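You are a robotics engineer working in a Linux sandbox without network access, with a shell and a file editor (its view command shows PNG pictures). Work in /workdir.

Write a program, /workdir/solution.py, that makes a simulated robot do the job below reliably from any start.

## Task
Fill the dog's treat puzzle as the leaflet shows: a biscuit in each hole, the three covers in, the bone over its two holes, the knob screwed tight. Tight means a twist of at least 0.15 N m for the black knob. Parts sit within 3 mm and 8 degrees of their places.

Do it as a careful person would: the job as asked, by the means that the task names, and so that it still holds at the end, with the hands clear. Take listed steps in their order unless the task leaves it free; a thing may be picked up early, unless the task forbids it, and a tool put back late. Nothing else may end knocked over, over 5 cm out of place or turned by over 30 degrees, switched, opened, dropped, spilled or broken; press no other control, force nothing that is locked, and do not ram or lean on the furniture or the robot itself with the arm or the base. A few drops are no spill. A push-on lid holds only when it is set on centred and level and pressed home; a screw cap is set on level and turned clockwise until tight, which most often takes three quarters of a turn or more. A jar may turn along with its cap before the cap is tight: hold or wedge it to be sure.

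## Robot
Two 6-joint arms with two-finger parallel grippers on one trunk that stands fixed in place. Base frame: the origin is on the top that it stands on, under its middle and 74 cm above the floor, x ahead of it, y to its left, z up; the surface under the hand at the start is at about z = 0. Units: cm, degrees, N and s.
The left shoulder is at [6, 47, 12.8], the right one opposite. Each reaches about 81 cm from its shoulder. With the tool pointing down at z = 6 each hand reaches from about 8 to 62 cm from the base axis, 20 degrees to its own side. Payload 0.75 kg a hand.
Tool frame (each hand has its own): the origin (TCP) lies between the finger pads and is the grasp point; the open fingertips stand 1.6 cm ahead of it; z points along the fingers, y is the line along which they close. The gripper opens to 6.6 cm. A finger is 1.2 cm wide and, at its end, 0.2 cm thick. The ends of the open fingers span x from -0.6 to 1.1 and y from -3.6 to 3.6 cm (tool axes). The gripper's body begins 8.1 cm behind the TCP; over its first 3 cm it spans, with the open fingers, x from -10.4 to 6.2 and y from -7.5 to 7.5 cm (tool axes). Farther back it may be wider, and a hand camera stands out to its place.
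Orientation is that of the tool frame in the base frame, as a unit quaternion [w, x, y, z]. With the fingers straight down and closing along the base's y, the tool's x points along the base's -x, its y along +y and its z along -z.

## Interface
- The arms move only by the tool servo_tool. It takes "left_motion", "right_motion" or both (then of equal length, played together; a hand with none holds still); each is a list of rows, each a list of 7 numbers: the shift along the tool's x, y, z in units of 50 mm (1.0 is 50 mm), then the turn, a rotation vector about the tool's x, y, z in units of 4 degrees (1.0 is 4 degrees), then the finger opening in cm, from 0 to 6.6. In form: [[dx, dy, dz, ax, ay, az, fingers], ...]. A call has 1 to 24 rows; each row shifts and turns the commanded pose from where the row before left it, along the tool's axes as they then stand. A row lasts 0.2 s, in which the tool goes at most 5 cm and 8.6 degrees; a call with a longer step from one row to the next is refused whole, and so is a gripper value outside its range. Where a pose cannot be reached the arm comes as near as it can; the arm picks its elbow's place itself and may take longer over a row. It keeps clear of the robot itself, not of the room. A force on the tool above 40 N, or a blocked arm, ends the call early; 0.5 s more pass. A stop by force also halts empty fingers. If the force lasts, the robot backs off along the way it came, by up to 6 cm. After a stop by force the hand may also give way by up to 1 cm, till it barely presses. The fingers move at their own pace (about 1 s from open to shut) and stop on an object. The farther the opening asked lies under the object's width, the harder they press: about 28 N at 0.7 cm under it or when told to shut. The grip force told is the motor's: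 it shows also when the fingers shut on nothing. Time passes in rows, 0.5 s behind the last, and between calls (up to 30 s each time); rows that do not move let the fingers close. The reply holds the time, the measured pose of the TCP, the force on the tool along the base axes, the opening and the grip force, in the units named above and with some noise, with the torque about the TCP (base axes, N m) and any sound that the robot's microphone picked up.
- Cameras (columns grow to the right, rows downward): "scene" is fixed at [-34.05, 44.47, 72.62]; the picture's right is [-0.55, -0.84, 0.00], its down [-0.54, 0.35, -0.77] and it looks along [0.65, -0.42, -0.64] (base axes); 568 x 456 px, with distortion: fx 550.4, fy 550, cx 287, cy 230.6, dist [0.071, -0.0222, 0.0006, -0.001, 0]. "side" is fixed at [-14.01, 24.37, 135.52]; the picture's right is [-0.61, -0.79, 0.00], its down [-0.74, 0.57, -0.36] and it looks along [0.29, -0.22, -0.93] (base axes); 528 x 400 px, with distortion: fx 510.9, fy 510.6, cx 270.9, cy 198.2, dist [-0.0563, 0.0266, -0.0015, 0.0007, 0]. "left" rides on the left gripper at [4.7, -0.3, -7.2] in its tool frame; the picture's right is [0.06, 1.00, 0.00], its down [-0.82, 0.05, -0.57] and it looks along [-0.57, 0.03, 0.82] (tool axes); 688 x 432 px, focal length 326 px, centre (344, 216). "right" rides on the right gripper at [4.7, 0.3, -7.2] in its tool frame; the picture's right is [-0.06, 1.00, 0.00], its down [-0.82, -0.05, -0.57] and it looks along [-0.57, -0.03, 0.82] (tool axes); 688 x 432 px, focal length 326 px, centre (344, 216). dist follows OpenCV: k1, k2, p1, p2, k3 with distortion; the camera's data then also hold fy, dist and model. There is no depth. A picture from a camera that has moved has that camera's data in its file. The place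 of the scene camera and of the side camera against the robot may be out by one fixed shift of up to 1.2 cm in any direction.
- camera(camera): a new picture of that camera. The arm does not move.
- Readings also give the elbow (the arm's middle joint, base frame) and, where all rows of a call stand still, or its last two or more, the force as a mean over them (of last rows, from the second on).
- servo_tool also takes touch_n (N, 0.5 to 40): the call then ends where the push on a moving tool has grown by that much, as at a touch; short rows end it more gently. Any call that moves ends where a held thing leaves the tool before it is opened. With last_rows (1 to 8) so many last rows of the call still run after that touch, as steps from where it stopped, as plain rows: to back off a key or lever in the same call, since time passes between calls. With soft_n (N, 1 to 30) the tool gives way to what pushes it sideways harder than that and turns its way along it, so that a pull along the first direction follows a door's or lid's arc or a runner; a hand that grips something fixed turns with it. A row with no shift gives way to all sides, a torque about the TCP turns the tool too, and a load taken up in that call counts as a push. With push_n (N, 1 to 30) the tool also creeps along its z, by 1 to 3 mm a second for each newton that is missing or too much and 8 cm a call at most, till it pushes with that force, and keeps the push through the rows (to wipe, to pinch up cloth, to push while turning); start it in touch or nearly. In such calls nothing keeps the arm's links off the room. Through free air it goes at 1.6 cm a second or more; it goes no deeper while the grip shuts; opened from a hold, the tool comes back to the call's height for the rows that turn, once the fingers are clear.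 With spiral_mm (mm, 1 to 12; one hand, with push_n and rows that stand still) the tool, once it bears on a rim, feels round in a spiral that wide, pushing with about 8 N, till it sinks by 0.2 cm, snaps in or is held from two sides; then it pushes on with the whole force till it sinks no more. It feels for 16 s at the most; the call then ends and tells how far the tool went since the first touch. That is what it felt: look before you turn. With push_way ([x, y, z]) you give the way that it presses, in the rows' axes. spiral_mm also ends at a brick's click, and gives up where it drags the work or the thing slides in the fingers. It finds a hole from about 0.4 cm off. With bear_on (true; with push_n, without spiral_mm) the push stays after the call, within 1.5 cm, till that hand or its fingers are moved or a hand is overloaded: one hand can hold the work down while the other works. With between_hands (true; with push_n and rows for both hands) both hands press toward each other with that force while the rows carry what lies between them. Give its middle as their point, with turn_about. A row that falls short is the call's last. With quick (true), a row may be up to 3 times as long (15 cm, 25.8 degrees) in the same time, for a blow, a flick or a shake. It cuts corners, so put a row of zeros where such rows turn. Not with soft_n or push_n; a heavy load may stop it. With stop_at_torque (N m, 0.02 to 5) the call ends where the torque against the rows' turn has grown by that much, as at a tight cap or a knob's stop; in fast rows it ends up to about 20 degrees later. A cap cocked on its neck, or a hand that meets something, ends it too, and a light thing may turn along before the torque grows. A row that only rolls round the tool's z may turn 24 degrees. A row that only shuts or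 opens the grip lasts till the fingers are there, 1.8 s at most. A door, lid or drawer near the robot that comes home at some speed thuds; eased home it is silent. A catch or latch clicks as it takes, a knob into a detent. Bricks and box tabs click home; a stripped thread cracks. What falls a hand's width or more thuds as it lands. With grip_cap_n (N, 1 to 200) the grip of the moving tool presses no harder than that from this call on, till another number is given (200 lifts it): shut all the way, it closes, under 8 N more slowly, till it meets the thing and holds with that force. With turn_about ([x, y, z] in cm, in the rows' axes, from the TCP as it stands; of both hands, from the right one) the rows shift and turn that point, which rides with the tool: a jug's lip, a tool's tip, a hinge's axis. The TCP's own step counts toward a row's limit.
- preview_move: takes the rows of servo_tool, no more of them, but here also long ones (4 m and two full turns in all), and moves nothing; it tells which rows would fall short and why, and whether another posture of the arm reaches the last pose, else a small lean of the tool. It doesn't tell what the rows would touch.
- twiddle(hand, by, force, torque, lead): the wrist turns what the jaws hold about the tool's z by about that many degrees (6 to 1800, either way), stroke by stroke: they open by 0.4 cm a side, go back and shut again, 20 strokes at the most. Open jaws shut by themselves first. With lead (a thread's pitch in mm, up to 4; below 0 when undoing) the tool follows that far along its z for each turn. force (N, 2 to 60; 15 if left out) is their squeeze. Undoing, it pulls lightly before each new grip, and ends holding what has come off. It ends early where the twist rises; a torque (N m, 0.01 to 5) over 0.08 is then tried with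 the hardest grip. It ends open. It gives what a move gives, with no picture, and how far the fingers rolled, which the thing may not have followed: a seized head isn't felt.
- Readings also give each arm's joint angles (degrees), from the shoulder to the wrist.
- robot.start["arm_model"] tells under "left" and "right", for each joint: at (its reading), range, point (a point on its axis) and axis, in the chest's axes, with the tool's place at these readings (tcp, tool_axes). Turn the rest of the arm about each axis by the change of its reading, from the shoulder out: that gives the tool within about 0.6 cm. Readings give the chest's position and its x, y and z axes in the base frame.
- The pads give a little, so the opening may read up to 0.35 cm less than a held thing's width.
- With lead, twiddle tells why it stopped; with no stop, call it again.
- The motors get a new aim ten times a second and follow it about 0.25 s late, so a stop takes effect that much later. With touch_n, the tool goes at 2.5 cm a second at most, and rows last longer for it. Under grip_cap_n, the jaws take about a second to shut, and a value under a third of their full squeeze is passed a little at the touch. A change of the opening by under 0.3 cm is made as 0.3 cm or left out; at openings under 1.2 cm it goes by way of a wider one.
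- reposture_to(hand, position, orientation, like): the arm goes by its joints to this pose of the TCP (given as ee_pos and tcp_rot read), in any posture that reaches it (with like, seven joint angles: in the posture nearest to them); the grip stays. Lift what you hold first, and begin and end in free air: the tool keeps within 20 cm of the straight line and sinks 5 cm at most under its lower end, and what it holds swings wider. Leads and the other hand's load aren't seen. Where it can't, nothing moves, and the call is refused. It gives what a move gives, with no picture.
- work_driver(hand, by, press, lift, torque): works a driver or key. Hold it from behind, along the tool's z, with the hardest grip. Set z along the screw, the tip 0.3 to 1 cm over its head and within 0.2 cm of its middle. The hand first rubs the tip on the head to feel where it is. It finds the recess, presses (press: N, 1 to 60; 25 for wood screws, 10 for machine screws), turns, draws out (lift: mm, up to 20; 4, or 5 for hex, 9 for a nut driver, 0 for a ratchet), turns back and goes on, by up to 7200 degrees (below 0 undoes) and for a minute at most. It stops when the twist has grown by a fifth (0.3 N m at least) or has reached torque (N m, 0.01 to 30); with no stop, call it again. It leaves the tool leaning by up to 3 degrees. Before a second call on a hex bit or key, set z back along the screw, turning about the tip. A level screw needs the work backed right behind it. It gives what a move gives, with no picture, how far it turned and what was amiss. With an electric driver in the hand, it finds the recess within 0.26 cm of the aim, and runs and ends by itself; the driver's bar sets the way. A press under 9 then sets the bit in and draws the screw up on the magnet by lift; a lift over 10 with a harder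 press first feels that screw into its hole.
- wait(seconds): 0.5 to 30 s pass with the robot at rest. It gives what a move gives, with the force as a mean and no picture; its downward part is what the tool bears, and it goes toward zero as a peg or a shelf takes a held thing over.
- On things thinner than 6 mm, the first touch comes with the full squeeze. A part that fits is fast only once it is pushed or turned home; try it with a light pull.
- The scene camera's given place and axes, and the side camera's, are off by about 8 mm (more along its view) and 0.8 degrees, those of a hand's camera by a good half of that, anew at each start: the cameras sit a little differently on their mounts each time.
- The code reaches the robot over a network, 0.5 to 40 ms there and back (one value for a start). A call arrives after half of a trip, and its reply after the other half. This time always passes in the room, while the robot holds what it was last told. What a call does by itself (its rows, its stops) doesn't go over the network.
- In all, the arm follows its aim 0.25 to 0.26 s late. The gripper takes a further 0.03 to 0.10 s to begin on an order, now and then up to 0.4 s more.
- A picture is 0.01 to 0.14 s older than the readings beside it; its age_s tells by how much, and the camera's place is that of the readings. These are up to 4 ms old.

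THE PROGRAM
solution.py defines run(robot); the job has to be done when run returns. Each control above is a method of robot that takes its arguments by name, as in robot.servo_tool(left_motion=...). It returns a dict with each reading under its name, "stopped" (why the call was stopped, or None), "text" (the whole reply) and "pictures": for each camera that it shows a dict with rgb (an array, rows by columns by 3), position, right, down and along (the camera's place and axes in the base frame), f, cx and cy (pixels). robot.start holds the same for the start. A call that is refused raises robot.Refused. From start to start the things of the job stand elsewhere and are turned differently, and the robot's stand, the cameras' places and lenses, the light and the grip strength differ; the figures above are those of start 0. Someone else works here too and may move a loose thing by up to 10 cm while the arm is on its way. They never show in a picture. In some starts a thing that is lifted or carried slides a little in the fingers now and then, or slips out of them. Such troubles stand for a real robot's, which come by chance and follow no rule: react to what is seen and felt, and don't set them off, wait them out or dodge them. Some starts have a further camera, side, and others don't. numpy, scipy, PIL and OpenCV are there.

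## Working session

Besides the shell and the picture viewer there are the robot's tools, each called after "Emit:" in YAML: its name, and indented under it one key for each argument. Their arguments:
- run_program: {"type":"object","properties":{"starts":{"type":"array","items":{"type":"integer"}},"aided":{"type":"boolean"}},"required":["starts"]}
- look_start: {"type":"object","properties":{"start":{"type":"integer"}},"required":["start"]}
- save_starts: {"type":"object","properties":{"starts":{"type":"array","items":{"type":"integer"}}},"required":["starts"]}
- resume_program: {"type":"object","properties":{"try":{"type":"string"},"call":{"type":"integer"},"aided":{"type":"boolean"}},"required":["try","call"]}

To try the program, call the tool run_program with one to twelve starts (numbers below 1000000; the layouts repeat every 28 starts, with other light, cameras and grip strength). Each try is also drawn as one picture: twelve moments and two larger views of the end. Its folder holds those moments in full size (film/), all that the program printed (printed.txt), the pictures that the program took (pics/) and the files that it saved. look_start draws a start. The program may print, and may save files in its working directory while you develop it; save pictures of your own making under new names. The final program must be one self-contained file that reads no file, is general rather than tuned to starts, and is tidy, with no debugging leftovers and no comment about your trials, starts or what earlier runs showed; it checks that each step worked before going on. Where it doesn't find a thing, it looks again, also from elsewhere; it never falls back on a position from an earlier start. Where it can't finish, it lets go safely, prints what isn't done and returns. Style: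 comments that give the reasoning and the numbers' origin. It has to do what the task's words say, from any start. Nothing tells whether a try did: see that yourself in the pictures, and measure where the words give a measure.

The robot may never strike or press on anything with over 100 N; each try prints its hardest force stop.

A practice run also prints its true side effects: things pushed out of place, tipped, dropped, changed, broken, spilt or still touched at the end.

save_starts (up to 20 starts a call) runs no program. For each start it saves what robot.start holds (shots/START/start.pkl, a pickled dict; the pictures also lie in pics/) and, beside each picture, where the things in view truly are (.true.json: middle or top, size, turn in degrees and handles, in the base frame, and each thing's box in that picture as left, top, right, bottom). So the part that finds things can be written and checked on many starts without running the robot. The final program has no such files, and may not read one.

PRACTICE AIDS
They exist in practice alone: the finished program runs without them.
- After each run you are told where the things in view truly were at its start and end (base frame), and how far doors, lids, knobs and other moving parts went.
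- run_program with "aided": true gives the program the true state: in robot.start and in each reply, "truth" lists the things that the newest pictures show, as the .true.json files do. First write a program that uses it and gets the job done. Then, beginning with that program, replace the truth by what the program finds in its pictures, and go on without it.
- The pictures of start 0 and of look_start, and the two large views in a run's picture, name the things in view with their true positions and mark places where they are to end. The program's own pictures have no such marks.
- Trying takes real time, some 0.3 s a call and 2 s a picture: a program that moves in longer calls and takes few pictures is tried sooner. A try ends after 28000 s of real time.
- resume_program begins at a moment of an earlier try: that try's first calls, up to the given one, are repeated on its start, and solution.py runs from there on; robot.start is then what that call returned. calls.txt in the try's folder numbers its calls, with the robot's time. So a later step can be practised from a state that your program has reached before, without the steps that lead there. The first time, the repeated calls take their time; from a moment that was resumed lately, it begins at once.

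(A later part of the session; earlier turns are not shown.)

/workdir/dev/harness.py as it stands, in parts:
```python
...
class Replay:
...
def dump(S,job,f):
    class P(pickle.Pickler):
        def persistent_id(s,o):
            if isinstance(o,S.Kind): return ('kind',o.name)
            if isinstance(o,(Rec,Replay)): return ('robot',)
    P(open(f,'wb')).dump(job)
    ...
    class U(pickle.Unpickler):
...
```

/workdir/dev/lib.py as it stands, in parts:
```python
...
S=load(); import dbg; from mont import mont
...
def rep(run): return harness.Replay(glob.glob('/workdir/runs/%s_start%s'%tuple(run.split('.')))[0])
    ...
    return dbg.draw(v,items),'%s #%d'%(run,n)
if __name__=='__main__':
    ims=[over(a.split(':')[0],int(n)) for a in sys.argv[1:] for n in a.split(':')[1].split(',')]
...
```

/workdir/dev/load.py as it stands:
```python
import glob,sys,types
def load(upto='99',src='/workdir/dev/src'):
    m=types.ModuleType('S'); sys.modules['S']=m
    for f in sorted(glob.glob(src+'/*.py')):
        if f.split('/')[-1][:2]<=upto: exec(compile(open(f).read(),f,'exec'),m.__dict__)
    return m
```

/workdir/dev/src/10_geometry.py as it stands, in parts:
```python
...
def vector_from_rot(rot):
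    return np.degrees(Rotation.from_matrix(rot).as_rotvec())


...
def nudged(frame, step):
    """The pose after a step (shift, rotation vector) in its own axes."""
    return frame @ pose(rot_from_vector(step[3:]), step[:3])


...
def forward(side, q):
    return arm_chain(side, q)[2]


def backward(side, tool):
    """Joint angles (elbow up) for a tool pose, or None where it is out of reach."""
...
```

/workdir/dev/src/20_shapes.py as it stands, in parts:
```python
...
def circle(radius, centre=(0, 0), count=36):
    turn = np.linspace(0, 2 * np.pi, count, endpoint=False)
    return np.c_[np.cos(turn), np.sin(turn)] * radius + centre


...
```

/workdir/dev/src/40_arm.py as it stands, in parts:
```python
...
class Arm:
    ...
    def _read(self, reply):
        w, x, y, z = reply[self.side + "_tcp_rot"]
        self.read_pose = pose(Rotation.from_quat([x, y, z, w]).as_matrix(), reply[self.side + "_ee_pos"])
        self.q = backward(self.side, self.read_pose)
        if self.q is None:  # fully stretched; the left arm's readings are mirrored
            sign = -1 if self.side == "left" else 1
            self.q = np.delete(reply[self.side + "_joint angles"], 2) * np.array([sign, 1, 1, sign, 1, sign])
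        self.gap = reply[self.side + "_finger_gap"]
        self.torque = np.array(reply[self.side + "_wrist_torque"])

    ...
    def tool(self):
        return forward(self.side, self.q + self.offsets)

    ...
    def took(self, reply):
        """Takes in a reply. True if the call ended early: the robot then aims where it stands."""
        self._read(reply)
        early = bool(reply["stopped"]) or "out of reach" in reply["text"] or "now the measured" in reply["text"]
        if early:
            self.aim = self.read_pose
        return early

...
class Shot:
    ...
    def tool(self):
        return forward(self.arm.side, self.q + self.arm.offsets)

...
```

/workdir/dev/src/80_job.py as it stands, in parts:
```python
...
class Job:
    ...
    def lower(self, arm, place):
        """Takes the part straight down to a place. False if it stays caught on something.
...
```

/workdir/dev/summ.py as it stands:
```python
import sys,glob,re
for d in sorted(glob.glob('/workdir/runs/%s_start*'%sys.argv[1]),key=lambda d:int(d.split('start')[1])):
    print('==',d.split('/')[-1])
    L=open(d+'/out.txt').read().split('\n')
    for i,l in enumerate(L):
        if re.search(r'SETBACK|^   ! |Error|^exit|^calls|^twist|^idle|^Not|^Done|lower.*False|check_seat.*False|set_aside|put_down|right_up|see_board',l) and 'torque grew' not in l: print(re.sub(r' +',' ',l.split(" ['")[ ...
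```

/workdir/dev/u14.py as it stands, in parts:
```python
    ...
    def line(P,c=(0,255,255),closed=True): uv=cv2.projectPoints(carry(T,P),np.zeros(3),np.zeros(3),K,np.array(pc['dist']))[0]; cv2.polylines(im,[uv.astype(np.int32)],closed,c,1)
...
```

Emit:
run_program:
  starts: [0,2,3,4,5,6,8,9]
  aided: true

```text
start 0: the program ran to its end; ended at 690 s after 479 calls; force stops 0; side effects: none; picture: runs/018_start0/film.png
truly, at the start (base frame, cm): treat puzzle board middle [32.6, 2.9, 3.2], turned -102.0 degrees; round dog biscuit middle [52.0, 29.5, 0.8], turned -111.0 degrees; round dog biscuit middle [13.4, 14.2, 0.8], turned -65.0 degrees; round dog biscuit middle [18.0, 32.0, 0.8], turned 168.0 degrees; round dog biscuit middle [44.4, 29.8, 0.8], turned 33.0 degrees; round dog biscuit middle [10.6, 27.5, 0.8], turned -10.0 degrees; round cover middle [43.7, -20.1, 1.7], turned 164.0 degrees; square cover middle [17.7, -19.0, 1.7], turned -106.0 degrees; triangle cover middle [27.4, -31.3, 1.7], turned 42.0 degrees; wooden bone middle [31.6, 25.9, 0.8], turned 176.0 degrees; black knob middle [12.5, 2.5, 1.1], turned 104.0 degrees; leaflet middle [61.4, -9.7, 13.3], turned -81.0 degrees
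truly, at the end (base frame, cm): treat puzzle board middle [31.2, -3.0, 3.2], turned -104.0 degrees; round dog biscuit middle [27.2, -2.0, 1.8], turned -157.0 degrees; round dog biscuit middle [29.4, 7.0, 1.8], turned -44.0 degrees; round dog biscuit middle [24.0, -10.6, 1.8], turned 139.0 degrees; round dog biscuit middle [34.7, -8.8, 1.8], turned -7.0 degrees; round dog biscuit middle [37.3, 0.5, 1.8], turned 18.0 degrees; round cover middle [29.5, 7.1, 4.4], turned -172.0 degrees; square cover middle [27.2, -1.9, 4.4], turned -105.0 degrees; triangle cover middle [24.2, -10.2, 4.4], turned 16.0 degrees; wooden bone middle [36.0, -4.2, 4.3], turned 75.0 degrees; black knob middle [36.1, -4.2, 6.1], turned 33.0 degrees; leaflet middle [61.4, -9.7, 13.3], turned -81.0 degrees

start 2: the program ran to its end; ended at 629 s after 445 calls; force stops 0; side effects: none; picture: runs/018_start2/film.png
truly, at the start (base frame, cm): treat puzzle board middle [30.1, -4.7, 3.2], turned -92.0 degrees; round dog biscuit middle [28.8, 23.9, 0.8], turned -12.0 degrees; round dog biscuit middle [48.7, 8.1, 0.8], turned 5.0 degrees; round dog biscuit middle [38.1, 30.3, 0.8], turned -153.0 degrees; round dog biscuit middle [40.9, 24.5, 0.8], turned 82.0 degrees; round dog biscuit middle [30.2, 30.9, 0.8], turned 111.0 degrees; round cover middle [44.6, -28.8, 1.7], turned 179.0 degrees; square cover middle [29.4, -39.4, 1.7], turned 56.0 degrees; triangle cover middle [6.2, -18.1, 1.7], turned -61.0 degrees; wooden bone middle [16.0, 24.9, 0.8], turned -47.0 degrees; black knob middle [22.6, -27.0, 1.1], turned -138.0 degrees; leaflet middle [64.0, -5.6, 13.3], turned -86.0 degrees
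truly, at the end (base frame, cm): treat puzzle board middle [30.1, -4.7, 3.2], turned -92.0 degrees; round dog biscuit middle [25.9, -4.8, 1.8], turned -37.0 degrees; round dog biscuit middle [35.3, -0.2, 1.8], turned 34.0 degrees; round dog biscuit middle [25.0, -13.8, 1.8], turned 156.0 degrees; round dog biscuit middle [26.2, 4.6, 1.8], turned 82.0 degrees; round cover middle [26.2, 4.5, 4.4], turned -133.0 degrees; square cover middle [26.0, -4.6, 4.4], turned 88.0 degrees; triangle cover middle [25.5, -13.8, 4.4], turned -92.0 degrees; wooden bone middle [35.1, -4.8, 4.3], turned -94.0 degrees; black knob middle [35.1, -4.9, 6.1], turned -157.0 degrees

start 3: the program ran to its end; ended at 695 s after 503 calls; force stops 0; side effects: none; picture: runs/018_start3/film.png
truly, at the start (base frame, cm): treat puzzle board middle [34.6, -4.2, 3.2], turned -74.0 degrees; round dog biscuit middle [12.5, 33.5, 0.8], turned -122.0 degrees; round dog biscuit middle [36.0, 15.6, 0.8], turned 160.0 degrees; round dog biscuit middle [11.8, 15.4, 0.8], turned 9.0 degrees; round dog biscuit middle [25.4, 18.8, 0.8], turned -56.0 degrees; round dog biscuit middle [24.6, 32.7, 0.8], turned -16.0 degrees; round cover middle [28.9, -30.6, 1.7], turned -170.0 degrees; square cover middle [34.0, -44.8, 1.7], turned 164.0 degrees; triangle cover middle [15.3, -16.3, 1.7], turned 56.0 degrees; wooden bone middle [37.5, 22.8, 0.8], turned 179.0 degrees; black knob middle [42.1, -31.2, 1.1], turned -71.0 degrees; leaflet middle [63.6, -14.1, 13.3], turned -92.0 degrees
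truly, at the end (base frame, cm): treat puzzle board middle [34.5, -4.3, 3.2], turned -75.0 degrees; round dog biscuit middle [28.1, 3.2, 1.8], turned -126.0 degrees; round dog biscuit middle [32.2, -14.7, 1.8], turned -114.0 degrees; round dog biscuit middle [30.4, -5.4, 1.8], turned 23.0 degrees; round dog biscuit middle [38.0, 1.5, 1.8], turned -43.0 degrees; round dog biscuit middle [40.7, -7.8, 1.8], turned -31.0 degrees; round cover middle [28.2, 3.4, 4.4], turned -135.0 degrees; square cover middle [30.5, -5.5, 4.4], turned -166.0 degrees; triangle cover middle [32.0, -14.2, 4.4], turned 44.0 degrees; wooden bone middle [39.3, -3.0, 4.3], turned 106.0 degrees; black knob middle [39.4, -3.0, 6.1], turned -66.0 degrees; leaflet middle [63.6, -14.1, 13.3], turned -92.0 degrees

start 4: the program ran to its end; ended at 436 s after 313 calls; force stops 0; side effects: none; picture: runs/018_start4/film.png
truly, at the start (base frame, cm): treat puzzle board middle [30.8, -15.1, 3.2], turned -13.0 degrees; round dog biscuit middle [17.1, 39.0, 0.8], turned -95.0 degrees; round dog biscuit middle [19.7, 13.7, 0.8], turned -31.0 degrees; round dog biscuit middle [29.4, 27.7, 0.8], turned -104.0 degrees; round dog biscuit middle [39.2, 34.3, 0.8], turned 58.0 degrees; round dog biscuit middle [8.5, 18.3, 0.8], turned 133.0 degrees; round cover middle [15.9, -33.4, 1.7], turned -91.0 degrees; square cover middle [20.1, -44.9, 1.7], turned -120.0 degrees; triangle cover middle [24.9, -33.2, 1.7], turned 71.0 degrees; wooden bone middle [33.3, 13.6, 0.8], turned -42.0 degrees; black knob middle [35.2, -31.7, 1.1], turned -66.0 degrees; leaflet middle [60.7, -13.9, 13.3], turned -96.0 degrees
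truly, at the end (base frame, cm): treat puzzle board middle [30.8, -15.1, 3.2], turned -13.0 degrees; round dog biscuit middle [17.1, 39.0, 0.8], turned -95.0 degrees; round dog biscuit middle [20.7, -17.3, 1.8], turned -45.0 degrees; round dog biscuit middle [38.6, -22.0, 1.8], turned 173.0 degrees; round dog biscuit middle [36.4, -11.6, 1.8], turned 15.0 degrees; round dog biscuit middle [27.1, -9.1, 1.8], turned 150.0 degrees; round cover middle [20.9, -17.2, 4.4], turned -85.0 degrees; square cover middle [29.8, -19.2, 4.4], turned -104.0 degrees; triangle cover middle [38.1, -22.1, 4.4], turned 108.0 degrees; wooden bone middle [11.8, -17.2, 0.8], turned -89.0 degrees; black knob middle [31.9, -10.3, 6.9], turned -142.0 degrees; leaflet middle [60.7, -13.9, 13.3], turned -96.0 degrees

start 5: the program ran to its end; ended at 242 s after 211 calls; force stops 0; side effects: none; picture: runs/018_start5/film.png
truly, at the start (base frame, cm): treat puzzle board middle [28.8, 1.7, 3.2], turned -92.0 degrees; round dog biscuit middle [10.4, 18.6, 0.8], turned 162.0 degrees; round dog biscuit middle [45.8, 8.3, 0.8], turned -141.0 degrees; round dog biscuit middle [24.5, 31.7, 0.8], turned -36.0 degrees; round dog biscuit middle [27.9, 20.9, 0.8], turned -161.0 degrees; round dog biscuit middle [19.9, 35.1, 0.8], turned -170.0 degrees; round cover middle [10.3, -27.2, 1.7], turned -102.0 degrees; square cover middle [43.4, -7.5, 1.7], turned 105.0 degrees; triangle cover middle [39.0, -35.7, 1.7], turned -42.0 degrees; wooden bone middle [41.1, 30.4, 0.8], turned -41.0 degrees; black knob middle [39.7, -21.4, 1.1], turned 164.0 degrees; leaflet middle [62.8, -0.7, 13.3], turned -92.0 degrees
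truly, at the end (base frame, cm): treat puzzle board middle [28.8, 1.7, 3.2], turned -92.0 degrees; round dog biscuit middle [10.4, 18.6, 0.8], turned 162.0 degrees; round dog biscuit middle [45.8, 8.3, 0.8], turned -141.0 degrees; round dog biscuit middle [16.5, 6.0, 1.2], turned -177.0 degrees; round dog biscuit middle [24.9, 11.1, 1.8], turned -165.0 degrees; round dog biscuit middle [19.9, 35.1, 0.8], turned -170.0 degrees; round cover middle [10.3, -27.2, 1.7], turned -102.0 degrees; square cover middle [43.4, -7.5, 1.7], turned 105.0 degrees; triangle cover middle [39.0, -35.7, 1.7], turned -42.0 degrees; wooden bone middle [41.1, 30.4, 0.8], turned -41.0 degrees; black knob middle [39.7, -21.4, 1.1], turned 164.0 degrees; leaflet middle [62.8, -0.7, 13.3], turned -92.0 degrees

start 6: the program ran to its end; ended at 1662 s after 887 calls; force stops 0; side effects: none; picture: runs/018_start6/film.png
truly, at the start (base frame, cm): treat puzzle board middle [30.6, 5.3, 3.2], turned -90.0 degrees; round dog biscuit middle [20.9, 23.0, 0.8], turned -57.0 degrees; round dog biscuit middle [29.0, 41.8, 0.8], turned 65.0 degrees; round dog biscuit middle [9.0, 10.9, 0.8], turned 151.0 degrees; round dog biscuit middle [45.4, 11.2, 0.8], turned -49.0 degrees; round dog biscuit middle [14.4, 11.9, 0.8], turned -121.0 degrees; round cover middle [16.2, -5.9, 1.7], turned -3.0 degrees; square cover middle [12.5, -29.7, 1.7], turned -144.0 degrees; triangle cover middle [3.9, -18.9, 1.7], turned -75.0 degrees; wooden bone middle [42.4, 37.1, 0.8], turned -111.0 degrees; black knob middle [42.5, -16.6, 1.1], turned -118.0 degrees; leaflet middle [62.1, -3.5, 13.3], turned -81.0 degrees
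truly, at the end (base frame, cm): treat puzzle board middle [30.6, 5.3, 3.2], turned -90.0 degrees; round dog biscuit middle [26.6, 14.7, 1.8], turned -56.0 degrees; round dog biscuit middle [25.8, -3.9, 1.8], turned 9.0 degrees; round dog biscuit middle [35.7, 10.2, 1.8], turned 149.0 degrees; round dog biscuit middle [26.5, 5.3, 1.8], turned -28.0 degrees; round dog biscuit middle [35.7, 0.4, 1.8], turned -108.0 degrees; round cover middle [26.5, 14.5, 4.4], turned 29.0 degrees; square cover middle [26.4, 5.2, 4.4], turned 90.0 degrees; triangle cover middle [25.6, -3.5, 4.4], turned 30.0 degrees; wooden bone middle [35.7, 5.2, 4.3], turned 90.0 degrees; black knob middle [35.6, 5.2, 6.9], turned -170.0 degrees

start 8: the program ran to its end; ended at 771 s after 501 calls; force stops 0; side effects: none; picture: runs/018_start8/film.png
truly, at the start (base frame, cm): treat puzzle board middle [19.9, -1.1, 3.2], turned -76.0 degrees; round dog biscuit middle [46.5, 3.4, 0.8], turned 101.0 degrees; round dog biscuit middle [43.7, 8.8, 0.8], turned 77.0 degrees; round dog biscuit middle [47.2, -1.7, 0.8], turned 124.0 degrees; round dog biscuit middle [24.5, 29.8, 0.8], turned 91.0 degrees; round dog biscuit middle [8.4, 20.3, 0.8], turned 166.0 degrees; round cover middle [34.8, -24.6, 1.7], turned 166.0 degrees; square cover middle [32.0, -46.0, 1.7], turned -146.0 degrees; triangle cover middle [39.3, -11.1, 1.7], turned 28.0 degrees; wooden bone middle [35.5, 29.6, 0.8], turned -29.0 degrees; black knob middle [46.4, -28.9, 1.1], turned 32.0 degrees; leaflet middle [63.0, -1.2, 13.3], turned -96.0 degrees
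truly, at the end (base frame, cm): treat puzzle board middle [19.9, -1.1, 3.2], turned -76.0 degrees; round dog biscuit middle [17.6, -11.4, 1.8], turned 88.0 degrees; round dog biscuit middle [15.9, -2.4, 1.8], turned 49.0 degrees; round dog biscuit middle [25.8, -4.7, 1.8], turned 121.0 degrees; round dog biscuit middle [23.6, 4.6, 1.8], turned 63.0 degrees; round dog biscuit middle [13.5, 6.6, 1.8], turned 25.0 degrees; round cover middle [13.6, 6.7, 4.4], turned -150.0 degrees; square cover middle [15.9, -2.2, 4.4], turned -75.0 degrees; triangle cover middle [17.2, -11.0, 4.4], turned 45.0 degrees; wooden bone middle [24.7, 0.1, 4.3], turned -75.0 degrees; black knob middle [24.7, 0.1, 6.1], turned 5.0 degrees

start 9: the program ran to its end; ended at 2522 s after 1270 calls; force stops 0; side effects: none; picture: runs/018_start9/film.png
truly, at the start (base frame, cm): treat puzzle board middle [32.2, 6.0, 3.2], turned -85.0 degrees; round dog biscuit middle [25.8, 29.7, 0.8], turned -10.0 degrees; round dog biscuit middle [22.9, 38.0, 0.8], turned 55.0 degrees; round dog biscuit middle [32.3, 30.0, 0.8], turned -18.0 degrees; round dog biscuit middle [46.3, -1.7, 0.8], turned -160.0 degrees; round dog biscuit middle [46.0, 32.8, 0.8], turned -2.0 degrees; round cover middle [43.1, -17.8, 1.7], turned -37.0 degrees; square cover middle [32.8, -15.8, 1.7], turned 116.0 degrees; triangle cover middle [19.2, -32.8, 1.7], turned 102.0 degrees; wooden bone middle [38.2, 31.6, 0.8], turned -89.0 degrees; black knob middle [25.5, -23.2, 1.1], turned 1.0 degrees; leaflet middle [63.0, -0.7, 13.3], turned -94.0 degrees
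truly, at the end (base frame, cm): treat puzzle board middle [32.2, 5.9, 3.2], turned -85.0 degrees; round dog biscuit middle [36.9, 11.0, 1.8], turned -1.0 degrees; round dog biscuit middle [28.0, 5.4, 1.8], turned 19.0 degrees; round dog biscuit middle [28.2, -3.8, 1.8], turned -53.0 degrees; round dog biscuit middle [37.5, 1.4, 1.8], turned -114.0 degrees; round dog biscuit middle [27.3, 14.6, 1.8], turned -49.0 degrees; round cover middle [27.1, 14.7, 4.4], turned -2.0 degrees; square cover middle [28.0, 5.5, 4.4], turned 95.0 degrees; triangle cover middle [28.1, -4.2, 4.4], turned 155.0 degrees; wooden bone middle [37.1, 6.4, 4.3], turned -84.0 degrees; black knob middle [37.2, 6.4, 6.9], turned -22.0 degrees
```

```bash
cd /workdir/dev
python summ.py 018 | cut -c1-150 | awk '/^==/{n=0} {n++; if(n<16)print}'
```

```text
== 018_start0
#54 t101 see_board L
#117 lower L [ 24.55 -10.16 2.05] -> False 3 calls miss [ 0.13 0.55 -2.48]
twist 0.488 1.5651319348200952
idle 0.10600000000000001
calls 479 pics 95 wall 974 cpu 25
== 018_start2
#259 t323 see_board L
#281 lower L [34.69 -4.9 5.78] -> False 4 calls miss [-0.05 0.19 -0.91]
twist 0.47400000000000003 1.527935076110099
idle 0.094
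calls 445 pics 83 wall 882 cpu 22
== 018_start3
#105 t152 put_down L [10.00 -1.00 0.00|30.0 0.0]
#176 SETBACK in take: the fingers did not get round the biscuit
#325 lower L [39.32 -3.24 3.48] -> False 5 calls miss [-0.15 -0.01 -1.38]
#375 lower R [39.22 -3.13 5.77] -> False 5 calls miss [-0.06 -0.02 -0.26]
twist 0.516 1.59585242831234
idle 0.074
calls 503 pics 87 wall 959 cpu 24
== 018_start4
#77 SETBACK in take: there is no room to grip the biscuit this way
#77 SETBACK in plan: no arm can bring the biscuit to its place
#77 SETBACK in plan: no arm can bring the biscuit to its place
#77 SETBACK in plan: no arm can bring the biscuit to its place
#77 SETBACK in plan: no arm can bring the biscuit to its place
#91 t169 put_down L [16.00 -1.00 0.00|-40.0 0.0]
#275 SETBACK in line_up: a pose is out of the left arm's reach
#276 t377 set_aside L
#276 t377 put_down L [12.00 -17.00 0.00|-90.0 0.0]
#288 SETBACK in take: there is no room to grip the bone this way
#288 SETBACK in plan: no arm can bring the bone to its place
#288 SETBACK in plan: no arm can bring the bone to its place
#288 SETBACK in plan: no arm can bring the bone to its place
#313 SETBACK in tighten: the knob is not where it was
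== 018_start5
#95 SETBACK in measure_hold: the biscuit cannot be made out in the fingers
#96 t137 set_aside L
#96 t137 put_down L [16.00 5.00 0.00|180.0 0.0]
#100 SETBACK in measure_hold: the biscuit cannot be made out in the fingers
#101 t146 set_aside L
#101 t146 put_down L [16.00 5.00 0.00|180.0 0.0]
#103 SETBACK in measure_hold: the biscuit cannot be made out in the fingers
#104 t149 set_aside L
#104 t149 put_down L [16.00 5.00 0.00|180.0 0.0]
#106 SETBACK in measure_hold: the biscuit cannot be made out in the fingers
#107 t151 set_aside L
#107 t151 put_down L [16.00 5.00 0.00|180.0 0.0]
#109 SETBACK in measure_hold: the biscuit cannot be made out in the fingers
#110 t154 set_aside L
== 018_start6
#190 lower L [26.62 14.25 2.68] -> False 5 calls miss [ 0.2 -0.12 -0.31]
#212 lower L [26.61 14.28 2.69] -> False 5 calls miss [ 0.26 -0.09 -0.21]
#275 lower R [25.85 -4.14 2.63] -> False 4 calls miss [ 0.03 0.06 -0.63]
#291 lower R [25.87 -4.14 2.69] -> False 4 calls miss [ 0.06 0.14 -0.46]
#306 lower R [25.86 -4.13 2.67] -> False 4 calls miss [ 0.11 0.1 -0.5 ]
#307 SETBACK in put_in: the triangle cover does not go in
#308 t365 set_aside R
#308 t365 put_down R [18.00 -7.00 0.00|120.0 0.0]
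#407 SETBACK in put_in: a place is out of the right arm's reach
#887 SETBACK in search: no knob is to be seen
calls 887 pics 236 wall 1903 cpu 96
== 018_start8
#59 SETBACK in measure_hold: the biscuit cannot be made out in the fingers
#60 t102 set_aside L
#60 t102 put_down L [8.00 13.00 0.00|-120.0 0.0]
twist 0.49399999999999994 1.5447276581352298
idle 0.134
calls 501 pics 114 wall 1025 cpu 28
== 018_start9
#95 SETBACK in sight: the biscuit is not where it was
#118 lower L [28.33 -3.97 2.18] -> False 4 calls miss [-0.04 0.23 -0.39]
#223 lower R [27.16 14.56 2.72] -> False 4 calls miss [ 0.24 -0.07 -0.88]
#241 lower R [27.15 14.56 2.71] -> False 3 calls miss [-0.39 -0.37 -1.62]
#297 lower R [27.96 5.4 2.71] -> False 4 calls miss [ 0.02 -0.16 -0.37]
#314 lower R [27.98 5.43 2.69] -> False 4 calls miss [-0.02 0.04 -0.4 ]
#430 SETBACK in put_in: a place is out of the right arm's reach
 ! call 978 servo_tool None ["left hand out of reach, approached as far as the arm can: row 5 (row 5: the arm would meet the robot's body; short by 1.
#978 SETBACK in search: the left arm was stopped: out of reach
 ! call 1012 servo_tool stopped in row 8 (right hand): the arm was blocked (upper arm on something outside); the commanded pose is now the measured on
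#1012 SETBACK in search: the right arm was stopped: stopped in row 8 (right hand): the arm was blocked (upper arm on something outside); the commanded
 ! call 1122 servo_tool stopped in row 7 (right hand): the arm was blocked (upper arm on something outside); the commanded pose is now the measured on
#1122 SETBACK in search: the right arm was stopped: stopped in row 7 (right hand): the arm was blocked (upper arm on something outside); the commanded
 ! call 1123 servo_tool None
```

```bash
cd /workdir/dev; export OMP_NUM_THREADS=1; cat > w8.py <<'E'
from lib import *
import sys
def lagtable(run,a,b,side):
    """aim reconstructed from the rows"""
    rb=rep(run); arm=S.Arm(rb,side); aim=arm.aim
    for n,(nm,kw,r) in enumerate(rb.log[:b],1):
        if nm!='servo_tool': continue
        rows=kw.get(side+'_motion')
        if not rows: continue
        for row in rows: aim=S.nudged(aim,np.array(row[:6])*(5,5,5,4,4,4))
        q0=arm.q; arm.aim=aim
        if arm.took(r): aim=arm.aim
        if n>=a: print(n,'rows',len(rows),'tcp',arm.read_pose[:3,3],'aim-tcp',aim[:3,3]-arm.read_pose[:3,3],'dq',(arm.q-q0)[:5],'lag',(S.backward(side,aim)-arm.q)[:5],'F',r[side+'_force'])
    print('q',arm.q)
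if __name__=='__main__':
    run,a,b,side=sys.argv[1:]; lagtable(run,int(a),int(b),side)
E
grep "^#1[01][0-9] " ../runs/018_start0/out.txt | tail -7| cut -c1-150; python w8.py 018.0 104 119 left
```

```text
#110     measure_hold _ -> None hold [0.28 0.03 2.62] axis [ -7.43   0.05 -56.82] at [24.54 -10.16 4.39|-22.3 0.1] [([24.9, -10.3, 5.1], 143.0, 1)]
#110     track_board _ -> True [31.24 -2.22 3.52|-102.6 0.2]
#114     settle [ 24.55 -10.16   2.95] 0.10 0.12 [0.28 0.03 2.62] -> True 4 calls miss [-0.04 -0.05  0.1 ]
#117     lower L [ 24.55 -10.16   2.05] -> False 3 calls miss [ 0.13  0.55 -2.48]
#117    insert L biscuit under the triangle cover _ -> False 
#118    settle [ 24.56 -10.16   4.55] 0.50 0.40 [0.28 0.03 2.62] -> True 1 calls miss [ 0.25  0.09 -0.29]
#118 t170  line_up L biscuit under the triangle cover _
104 rows 3 tcp [17.7  31.99  3.68] aim-tcp [ 0.16 -0.29  0.43] dq [-0.45 -2.   -2.04  0.7   5.13] lag [-0.27  0.02 -1.09  0.17  1.18] F [1.6, 0.7, -6.3]
105 rows 4 tcp [17.49 32.09 11.27] aim-tcp [ 0.16 -0.28  0.33] dq [  0.06 -10.43  -9.85   0.26  20.64] lag [-0.09  0.29 -0.82 -0.09  0.28] F [1.4, 1.6, -4.8]
106 rows 18 tcp [24.57 -9.63  9.56] aim-tcp [-0.21  0.01  0.05] dq [ -20.91   88.86 -117.73   -0.38   28.98] lag [-0.06 -1.13  2.13 -0.39 -1.25] F [-6.3, 16.8, -2.3]
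108 rows 1 tcp [24.63 -9.91  7.71] aim-tcp [0.32 0.14 1.29] dq [-0.01 -2.62  8.73 -0.07 -7.58] lag [ 0.51 -2.34  2.16 -0.55 -1.35] F [7.9, -21.1, 1.5]
109 rows 2 tcp [24.85 -9.98  7.14] aim-tcp [0.25 0.16 0.94] dq [ 0.15 -0.32  1.74  0.07 -1.93] lag [ 0.49 -1.75  1.67 -0.65 -0.92] F [5.6, -17.7, 1.1]
111 rows 3 tcp [ 24.91 -10.05   5.84] aim-tcp [-0.3   0.1   0.83] dq [ 0.04  0.08  2.35 -0.03 -2.59] lag [-0.05 -2.03  2.4  -0.57 -1.23] F [6.6, -17.0, 0.6]
112 rows 1 tcp [24.82 -9.77  5.17] aim-tcp [-0.34 -0.01  1.37] dq [ 0.01 -0.53  2.27 -0.02 -1.32] lag [-0.14 -2.27  1.83 -0.55 -0.85] F [7.7, -21.9, -0.4]
113 rows 1 tcp [24.82 -9.84  5.6 ] aim-tcp [-0.31 -0.26  0.76] dq [-0.02 -0.03 -0.76 -0.02  0.62] lag [-0.2  -1.04  0.65 -0.51 -0.74] F [-3.8, 11.8, -3.5]
114 rows 1 tcp [24.82 -9.85  5.62] aim-tcp [-0.35 -0.3   0.72] dq [ 0.01 -0.18  0.33 -0.03 -0.3 ] lag [-0.26 -0.72  0.12 -0.48 -0.37] F [-3.6, 11.3, -3.6]
115 rows 2 tcp [ 24.91 -10.26   6.5 ] aim-tcp [-0.43 -0.08 -0.1 ] dq [-0.07  0.73 -3.02  0.07  1.62] lag [-0.24 -0.72  1.62 -0.53 -1.2 ] F [-0.5, 0.7, 0.4]
116 rows 10 tcp [ 24.74 -10.49   6.92] aim-tcp [-0.25  0.06  0.34] dq [-0.23  0.78 -2.31  0.04  1.51] lag [-0.03 -1.08  1.47 -0.55 -0.69] F [3.3, -12.0, 2.7]
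117 rows 10 tcp [ 24.65 -10.44   7.29] aim-tcp [-0.21  0.11  1.23] dq [-0.06  1.19 -3.07 -0.01  2.71] lag [ 0.02 -2.5   2.59 -0.53 -1.21] F [6.8, -19.7, 1.2]
118 rows 1 tcp [ 24.53 -10.02   7.61] aim-tcp [ 0.36 -0.11  1.9 ] dq [ 0.   -0.55  0.39  0.06  1.06] lag [ 0.51 -1.72 -0.13 -0.65 -0.14] F [0.4, -3.5, -4.2]
119 rows 2 tcp [24.01 -8.4  11.56] aim-tcp [-0.01  0.18  1.07] dq [ 0.06 -7.93  7.57 -0.07 -0.53] lag [ 0.21 -2.14  2.06 -0.48 -1.22] F [7.2, -19.2, 2.6]
q [-71.    46.66  38.96  -2.89  87.38  -0.13]
```

```bash
cd /workdir/dev; export OMP_NUM_THREADS=1; cat > w9.py <<'E'
import harness,numpy as np,sys,glob,pickle
from load import load
# per call of shift_to: how well did the iteration converge, and how well did the arm follow?
rows=[]
for d in sorted(glob.glob('/workdir/runs/018_start*')):
    S=load(src=d+'/src'); rb=harness.Replay(d); job=S.Job(rb); f=S.Arm.shift_to
    def g(a,*places,free=True):
        q0,aim0,mid,t0=a.q.copy(),a.aim,a.middle.copy(),a.tool[:3,3].copy(); n=rb.i
        f(a,*places,free=free)
        aimed=S.backward(a.side,a.aim); pred=S.forward(a.side,np.clip(q0,aimed-mid-a.PLAY,aimed-mid+a.PLAY)+a.offsets)[:3,3]
        rows.append(dict(run=d[-6:],n=rb.i,side=a.side,q0=q0,q1=a.q.copy(),aim0=aim0,aim1=a.aim,mid=mid,t0=t0,t1=a.tool[:3,3].copy(),goal=places[-1],np=len(places),pred=pred,free=free,F=rb.log[rb.i-1][2][a.side+'_force'],off=a.offsets))
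    S.Arm.shift_to=g
    t=S.Job.tighten
    S.Job.tighten=lambda j:sys.exit()
    p=S.Job.search
    def search(j,k,n):
        if rb.i>420: sys.exit()
        return p(j,k,n)
    S.Job.search=search
    try: job.run()
    except (SystemExit,S.Setback) as e: print(d,rb.i,e)
pickle.dump(rows,open('shifts018.pkl','wb'))
E
time python w9.py; cat > w10.py <<'E'
import pickle,numpy as np
np.set_printoptions(precision=2,suppress=True,linewidth=200)
R=[r for r in pickle.load(open('shifts018.pkl','rb')) if r['np']==1 and np.linalg.norm(r['goal']-r['t0'])<1.0]
for lo,hi in ((20,35),(35,45),(45,60),(60,80),(80,110),(110,180)):
    X=[r for r in R if lo<=r['q0'][2]<hi and r['F'][2]<7]
    if not X: continue
    c=np.array([np.linalg.norm(r['pred']-r['goal']) for r in X]); e=np.array([r['t1']-r['goal'] for r in X]); 
    dn=[r['F'][2] for r in R if lo<=r['q0'][2]<hi and r['t1'][2]<r['t0'][2]-.2]
    print(lo,hi,len(X),'unconverged %.2f'%(c>.03).mean(),'xy err pct',np.percentile(np.linalg.norm(e[:,:2],axis=1),[50,90,99]),'z',np.percentile(e[:,2],[1,10,50,90,99]),'Fz down',np.percentile(dn,[5,50,80,90]))
for r in R:
    if r['run']=='start0' and 111<=r['n']<=115: print(r['n'],r['goal']-r['t0'],'pred',r['pred']-r['t0'],'got',r['t1']-r['t0'],r['mid'])
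E
python w10.py
```

```text
/workdir/runs/018_start0 363 
/workdir/runs/018_start2 344 
/workdir/runs/018_start3 398 
/workdir/runs/018_start4 310 
/workdir/runs/018_start5 206 
/workdir/runs/018_start6 887 no knob is to be seen
/workdir/runs/018_start8 404 
/workdir/runs/018_start9 430 
20 35 35 unconverged 0.29 xy err pct [0.1 0.2 0.3] z [-0.53 -0.26  0.17  0.96  1.27] Fz down [-0.18  1.3   1.74  2.08]
35 45 119 unconverged 0.17 xy err pct [0.1  0.17 0.37] z [-0.53 -0.26  0.06  0.35  0.99] Fz down [-1.19  0.85  1.88  2.3 ]
45 60 199 unconverged 0.06 xy err pct [0.08 0.16 0.22] z [-0.33 -0.14  0.02  0.27  0.46] Fz down [-0.09  1.7   2.68  3.09]
60 80 143 unconverged 0.02 xy err pct [0.08 0.14 0.21] z [-0.4  -0.11 -0.01  0.15  0.27] Fz down [-0.46  2.5   3.4   4.34]
80 110 167 unconverged 0.02 xy err pct [0.08 0.14 0.27] z [-0.19 -0.1   0.    0.1   0.2 ] Fz down [0.3  2.8  3.5  4.28]
110 180 137 unconverged 0.00 xy err pct [0.07 0.14 0.22] z [-0.23 -0.1  -0.02  0.07  0.22] Fz down [2.05 3.3  3.7  4.1 ]
112 [-0.13  0.16 -0.12] pred [-0.13  0.16 -0.12] got [-0.09  0.29 -0.67] [ 0.19 -1.33  1.95 -0.55 -1.13 -0.1 ]
113 [-0.04 -0.14  0.55] pred [-0.04 -0.15  0.56] got [ 0.   -0.07  0.43] [ 0.1  -1.57  1.38 -0.55 -0.95 -0.1 ]
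114 [-0.04 -0.07  0.12] pred [-0.04 -0.06  0.11] got [-0.   -0.01  0.02] [ 0.04 -1.57  1.1  -0.55 -0.84 -0.1 ]
115 [-0.04 -0.05 -0.6 ] pred [-0.09  0.12 -0.45] got [ 0.09 -0.42  0.88] [-0.02 -1.42 -0.33 -0.55 -0.47 -0.1 ]
real	4m30.177s
user	4m25.621s
sys	0m3.226s
```

```bash
cd /workdir/dev; export OMP_NUM_THREADS=1; cat > w11.py <<'E'
import pickle,numpy as np,cv2
from load import load
S=load()
np.set_printoptions(precision=2,suppress=True,linewidth=200)
R=[r for r in pickle.load(open('shifts018.pkl','rb')) if r['np']==1 and np.linalg.norm(r['goal']-r['t0'])<1.0 and r['F'][2]<7]
W,H=330,300; M=np.full((H*3,W*4,3),255,np.uint8)
for c,(lo,hi) in enumerate(((20,40),(40,55),(55,80),(80,180))):
    for j in range(3):
        o=np.array([c*W+W//2,j*H+H//2]); 
        for k in range(-3,4): cv2.line(M,(c*W+5,o[1]-k*45),(c*W+W-5,o[1]-k*45),(200,200,200) if k else (0,0,0)); cv2.line(M,(o[0]+k*45,j*H+5),(o[0]+k*45,j*H+H-5),(200,200,200) if k else (0,0,0))
        cv2.putText(M,'j%d q2 %d-%d'%(j,lo,hi),(c*W+8,j*H+20),0,.5,(0,0,0))
        for r in R:
            if lo<=r['q0'][2]<hi:
                lag=S.backward(r['side'],r['aim1'])-r['q1']; dq=r['q1']-r['q0']
                col=[(255,0,0),(0,150,0),(0,0,255),(200,0,200),(0,170,220),(150,150,0),(0,0,0),(120,120,120),(50,90,150),(255,150,150)][int(r['run'][-1])]
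                cv2.circle(M,tuple(int(x) for x in o+45*np.clip([dq[j],-lag[j]],-3.3,3.3)),2,col,-1 if r['side']=='left' else 1)
cv2.imwrite('/workdir/view/m1.png',M)
E
python w11.py
```

```text
(no output)
```

View /workdir/view/m1.png

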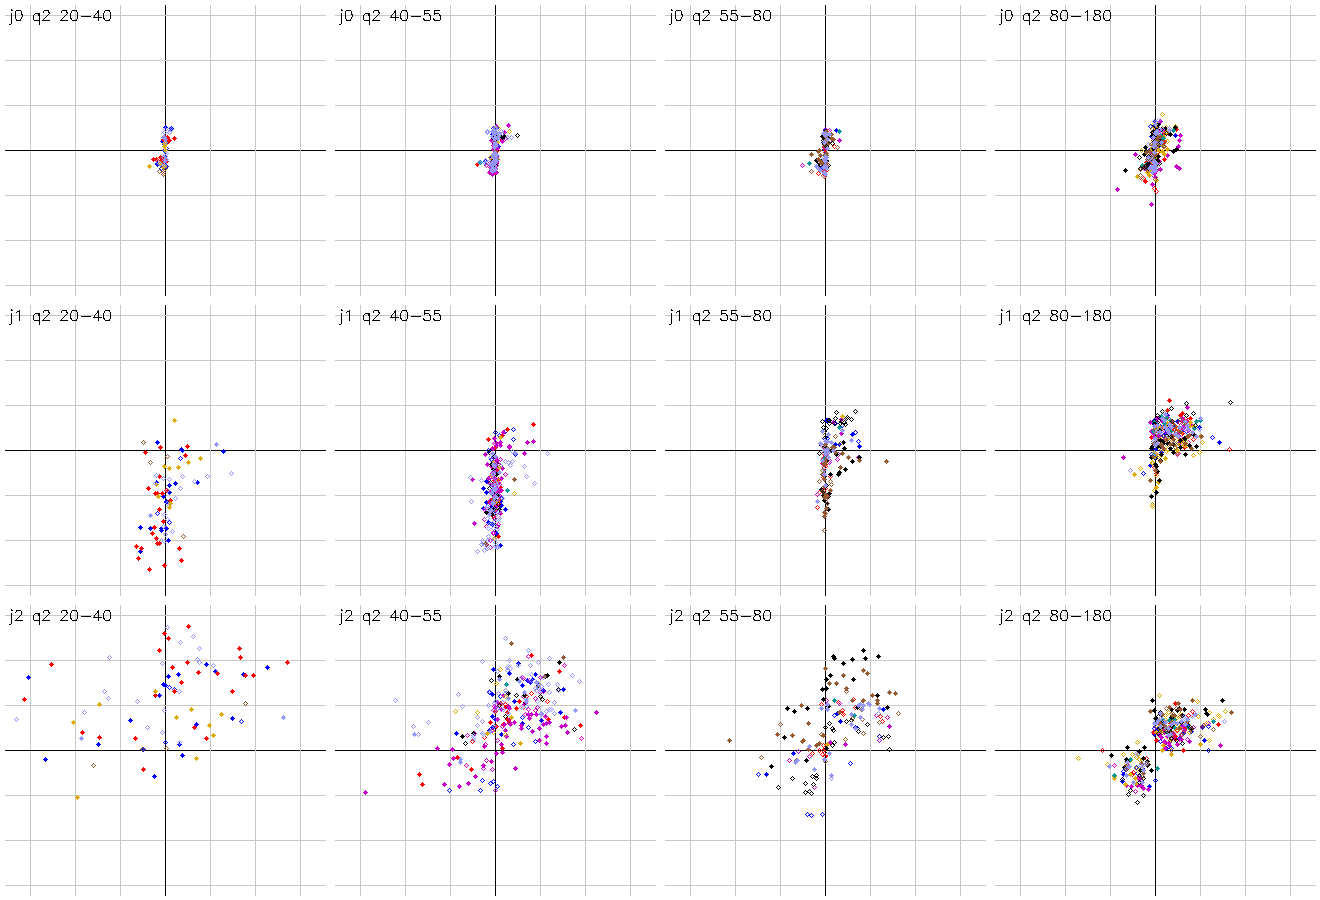

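```bash
cd /workdir/dev; export OMP_NUM_THREADS=1; cat > w12.py <<'E'
from lib import *
import pickle
def jac(side,q):
    T=S.forward(side,q); J=[]
    for k in range(6):
        d=np.zeros(6); d[k]=1e-3; U=S.forward(side,q+d)
        J.append(np.r_[(U[:3,3]-T[:3,3])/100,np.radians(S.vector_from_rot(U[:3,:3]@T[:3,:3].T))]/np.radians(1e-3))
    return np.array(J).T
D=[]
for run in ['018.0','018.2','018.3','018.6','018.8','018.9']:
    rb=rep(run)
    for side in ('left','right'):
        arm=S.Arm(rb,side); aim=arm.aim
        for n,(nm,kw,r) in enumerate(rb.log[:400],1):
            rows=kw.get(side+'_motion')
            if nm!='servo_tool' or not rows: continue
            for row in rows: aim=S.nudged(aim,np.array(row[:6])*(5,5,5,4,4,4))
            q0=arm.q; arm.aim=aim
            if arm.took(r): aim=arm.aim
            qa=S.backward(side,aim)
            if qa is None: continue
            tau=-jac(side,arm.q).T@np.r_[r[side+'_force'],r[side+'_wrist_torque']]
            D.append(dict(run=run,side=side,n=n,q=arm.q,q0=q0,qa=qa,aim=aim,tau=tau,rows=np.array(rows),t=r['time_s'],F=r[side+'_force'],read=arm.read_pose))
pickle.dump(D,open('tau018.pkl','wb'))
for run in ['018.0','018.2','018.6','018.9']:
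  for side in ('left','right'):
    X=[d for d in D if d['run']==run and d['side']==side and d['q'][2]>80]
    out=[]
    for j in range(6):
        A=np.array([[d['tau'][j],1] for d in X]); y=np.array([d['qa'][j]-d['q'][j] for d in X]); c=np.linalg.lstsq(A,y,rcond=None)[0]; out.append('%.2f %+.2f sd%.2f'%(*c,np.std(y-A@c)))
    print(run,side,len(X),' | '.join(out))
for d in D:
    if d['run']=='018.0' and d['side']=='left' and 104<=d['n']<=120: print(d['n'],'lag',(d['qa']-d['q'])[:5],'tau',d['tau'][:5],'dq',(d['q']-d['q0'])[:5])
E
python w12.py
```

```text
018.0 left 63 0.65 -0.01 sd0.22 | 0.27 -0.04 sd0.47 | 0.23 -0.17 sd0.35 | 0.06 +0.06 sd0.69 | -0.03 +0.32 sd0.31 | 4.29 -0.09 sd0.49
018.0 right 47 0.72 +0.15 sd0.24 | 0.28 +0.02 sd0.49 | 0.22 -0.15 sd0.28 | 0.31 -0.13 sd0.49 | -0.03 +0.12 sd0.26 | 2.23 +0.26 sd0.40
018.2 left 52 0.58 -0.10 sd0.24 | 0.30 +0.14 sd0.44 | 0.23 -0.13 sd0.37 | 0.06 +0.36 sd0.60 | 0.03 -0.01 sd0.27 | 4.21 -0.40 sd0.41
018.2 right 54 0.58 -0.23 sd0.26 | 0.24 +0.04 sd0.38 | 0.24 +0.04 sd0.34 | 0.51 +0.37 sd0.66 | -0.03 -0.09 sd0.28 | 1.65 -0.32 sd0.47
018.6 left 112 0.54 +0.05 sd0.24 | 0.22 -0.29 sd0.47 | 0.22 +0.18 sd0.38 | 0.41 -0.11 sd0.50 | 0.01 +0.02 sd0.35 | 2.75 +0.10 sd0.34
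018.6 right 54 0.44 +0.04 sd0.21 | 0.24 +0.35 sd0.45 | 0.23 -0.30 sd0.36 | 0.51 +0.20 sd0.65 | 0.02 +0.04 sd0.31 | 2.11 -0.08 sd0.57
018.9 left 73 0.60 -0.09 sd0.25 | 0.28 +0.12 sd0.40 | 0.26 +0.04 sd0.39 | 0.19 +0.33 sd0.48 | 0.01 +0.08 sd0.35 | 2.20 -0.38 sd0.41
018.9 right 32 0.41 +0.12 sd0.27 | 0.27 +0.00 sd0.41 | 0.23 +0.16 sd0.32 | 0.94 -0.03 sd0.50 | 0.07 -0.07 sd0.33 | 1.90 +0.20 sd0.49
104 lag [-0.27  0.02 -1.09  0.17  1.18] tau [-0.21 -1.09 -1.31 -0.32  0.05] dq [-0.45 -2.   -2.04  0.7   5.13]
105 lag [-0.09  0.29 -0.82 -0.09  0.28] tau [-0.35 -0.83 -1.46 -0.39 -0.06] dq [  0.06 -10.43  -9.85   0.26  20.64]
106 lag [-0.06 -1.13  2.13 -0.39 -1.25] tau [ 0.36 -1.89 -3.36  0.05 -3.54] dq [ -20.91   88.86 -117.73   -0.38   28.98]
108 lag [ 0.51 -2.34  2.16 -0.55 -1.35] tau [-0.47  2.03  4.56 -0.09  4.48] dq [-0.01 -2.62  8.73 -0.07 -7.58]
109 lag [ 0.49 -1.75  1.67 -0.65 -0.92] tau [0.19 1.62 3.77 0.08 3.61] dq [ 0.15 -0.32  1.74  0.07 -1.93]
111 lag [-0.05 -2.03  2.4  -0.57 -1.23] tau [-0.44  1.53  3.78 -0.08  3.53] dq [ 0.04  0.08  2.35 -0.03 -2.59]
112 lag [-0.14 -2.27  1.83 -0.55 -0.85] tau [-0.12  1.44  4.68  0.01  4.5 ] dq [ 0.01 -0.53  2.27 -0.02 -1.32]
113 lag [-0.2  -1.04  0.65 -0.51 -0.74] tau [ 0.01 -2.9  -3.61 -0.11 -2.46] dq [-0.02 -0.03 -0.76 -0.02  0.62]
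114 lag [-0.26 -0.72  0.12 -0.48 -0.37] tau [ 0.03 -2.9  -3.52 -0.12 -2.33] dq [ 0.01 -0.18  0.33 -0.03 -0.3 ]
115 lag [-0.24 -0.72  1.62 -0.53 -1.2 ] tau [ 0.26  0.07 -0.15  0.06 -0.28] dq [-0.07  0.73 -3.02  0.07  1.62]
116 lag [-0.03 -1.08  1.47 -0.55 -0.69] tau [0.4  2.25 3.09 0.2  2.41] dq [-0.23  0.78 -2.31  0.04  1.51]
117 lag [ 0.02 -2.5   2.59 -0.53 -1.21] tau [-0.14  1.82  4.04  0.03  4.1 ] dq [-0.06  1.19 -3.07 -0.01  2.71]
118 lag [ 0.51 -1.72 -0.13 -0.65 -0.14] tau [ 0.35 -2.3  -0.7   0.09  0.63] dq [ 0.   -0.55  0.39  0.06  1.06]
119 lag [ 0.21 -2.14  2.06 -0.48 -1.22] tau [-0.54  1.76  4.42 -0.07  4.12] dq [ 0.06 -7.93  7.57 -0.07 -0.53]
120 lag [ 0.35 -1.82  1.32 -0.36 -0.77] tau [-0.17  1.7   4.58  0.09  4.05] dq [ 0.43 -1.85  4.03 -0.43 -2.25]
```

```bash
cd /workdir/dev; export OMP_NUM_THREADS=1; cat > w13.py <<'E'
from lib import *
import pickle
D=pickle.load(open('tau018.pkl','rb'))
rb=rep('018.0')
for d in D:
    if d['run']=='018.0' and d['side']=='left' and 106<=d['n']<=118:
        r=rb.log[d['n']-1][2]; qj=np.delete(r['left_joint angles'],2)*np.array([-1,1,1,-1,1,-1])
        print(d['n'],'t %.1f'%d['t'],'direct',qj,'q-direct',d['q']-qj,'aim-direct',d['qa']-qj)
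E=[]
for run in ['018.0','018.2','018.3','018.6','018.8','018.9']:
    rb=rep(run)
    for d in D:
        if d['run']==run:
            r=rb.log[d['n']-1][2]; s=-1 if d['side']=='left' else 1
            qj=np.delete(r[d['side']+'_joint angles'],2)*np.array([s,1,1,s,1,s]); E.append(np.r_[qj[2],d['q']-qj]); d['qj']=qj
E=np.array(E)
for lo,hi in ((20,35),(35,45),(45,60),(60,80),(80,180)):
    X=E[(E[:,0]>=lo)&(E[:,0]<hi),1:]; print(lo,len(X),X.mean(0),X.std(0))
pickle.dump(D,open('tau018.pkl','wb'))
E
python w13.py
```

```text
106 t 158.3 direct [-70.9  56.1  24.6  -2.8  94.2   0.8] q-direct [ 0.02 -0.06  0.15 -0.09 -0.08 -0.02] aim-direct [-0.04 -1.19  2.28 -0.48 -1.34  0.18]
108 t 159.1 direct [-70.9  53.3  33.7  -2.9  86.4   0.7] q-direct [ 0.01  0.12 -0.22 -0.05  0.14  0.  ] aim-direct [ 0.52 -2.22  1.94 -0.6  -1.21 -0.35]
109 t 160.1 direct [-70.7  53.1  35.1  -2.9  84.7   0.7] q-direct [-0.04  0.    0.12  0.02 -0.09 -0.11] aim-direct [ 0.45 -1.75  1.78 -0.63 -1.01 -0.12]
111 t 161.3 direct [-70.7  53.2  37.6  -2.9  82.1   0.5] q-direct [-0.   -0.02 -0.03 -0.02 -0.08  0.  ] aim-direct [-0.06 -2.05  2.37 -0.58 -1.32 -0.25]
112 t 162.0 direct [-70.7  52.7  39.7  -2.9  80.8   0.5] q-direct [ 0.01 -0.06  0.14 -0.03 -0.1   0.02] aim-direct [-0.13 -2.32  1.97 -0.58 -0.95 -0.27]
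113 t 162.7 direct [-70.7  52.6  39.1  -2.9  81.3   0.4] q-direct [-0.01  0.02 -0.02 -0.05  0.02 -0.02] aim-direct [-0.2  -1.02  0.63 -0.56 -0.72 -0.29]
114 t 163.4 direct [-70.7  52.6  39.   -2.9  81.3   0.4] q-direct [-0.   -0.17  0.41 -0.08 -0.29  0.  ] aim-direct [-0.26 -0.89  0.53 -0.56 -0.65 -0.35]
115 t 164.4 direct [-70.8  53.1  36.6  -2.9  82.5   0.3] q-direct [ 0.03  0.06 -0.21 -0.01  0.13 -0.  ] aim-direct [-0.21 -0.66  1.41 -0.54 -1.06 -0.35]
116 t 166.9 direct [-71.   54.   34.   -2.9  84.3   0.1] q-direct [-0.   -0.05  0.07  0.03 -0.16 -0.12] aim-direct [-0.03 -1.13  1.55 -0.52 -0.84 -0.29]
117 t 169.4 direct [-71.   55.   31.2  -2.9  86.8  -0.1] q-direct [-0.06  0.14 -0.2   0.02  0.05 -0.16] aim-direct [-0.05 -2.36  2.39 -0.51 -1.16 -0.24]
118 t 170.1 direct [-71.   54.7  31.1  -2.9  88.1  -0.1] q-direct [-0.06 -0.12  0.29  0.08 -0.19 -0.09] aim-direct [ 0.45 -1.84  0.16 -0.57 -0.32  0.12]
20 87 [ 0.01 -0.03  0.08 -0.   -0.09 -0.02] [0.04 0.11 0.21 0.05 0.14 0.07]
35 223 [ 0.   -0.02  0.03 -0.01 -0.06 -0.  ] [0.03 0.08 0.14 0.06 0.11 0.08]
45 386 [ 0.   -0.    0.02 -0.01 -0.05  0.  ] [0.03 0.06 0.11 0.06 0.1  0.08]
60 386 [ 0.   -0.    0.   -0.01 -0.04  0.01] [0.04 0.05 0.09 0.06 0.09 0.08]
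80 809 [ 0.   -0.    0.01 -0.   -0.05 -0.  ] [0.05 0.05 0.05 0.07 0.07 0.1 ]
```

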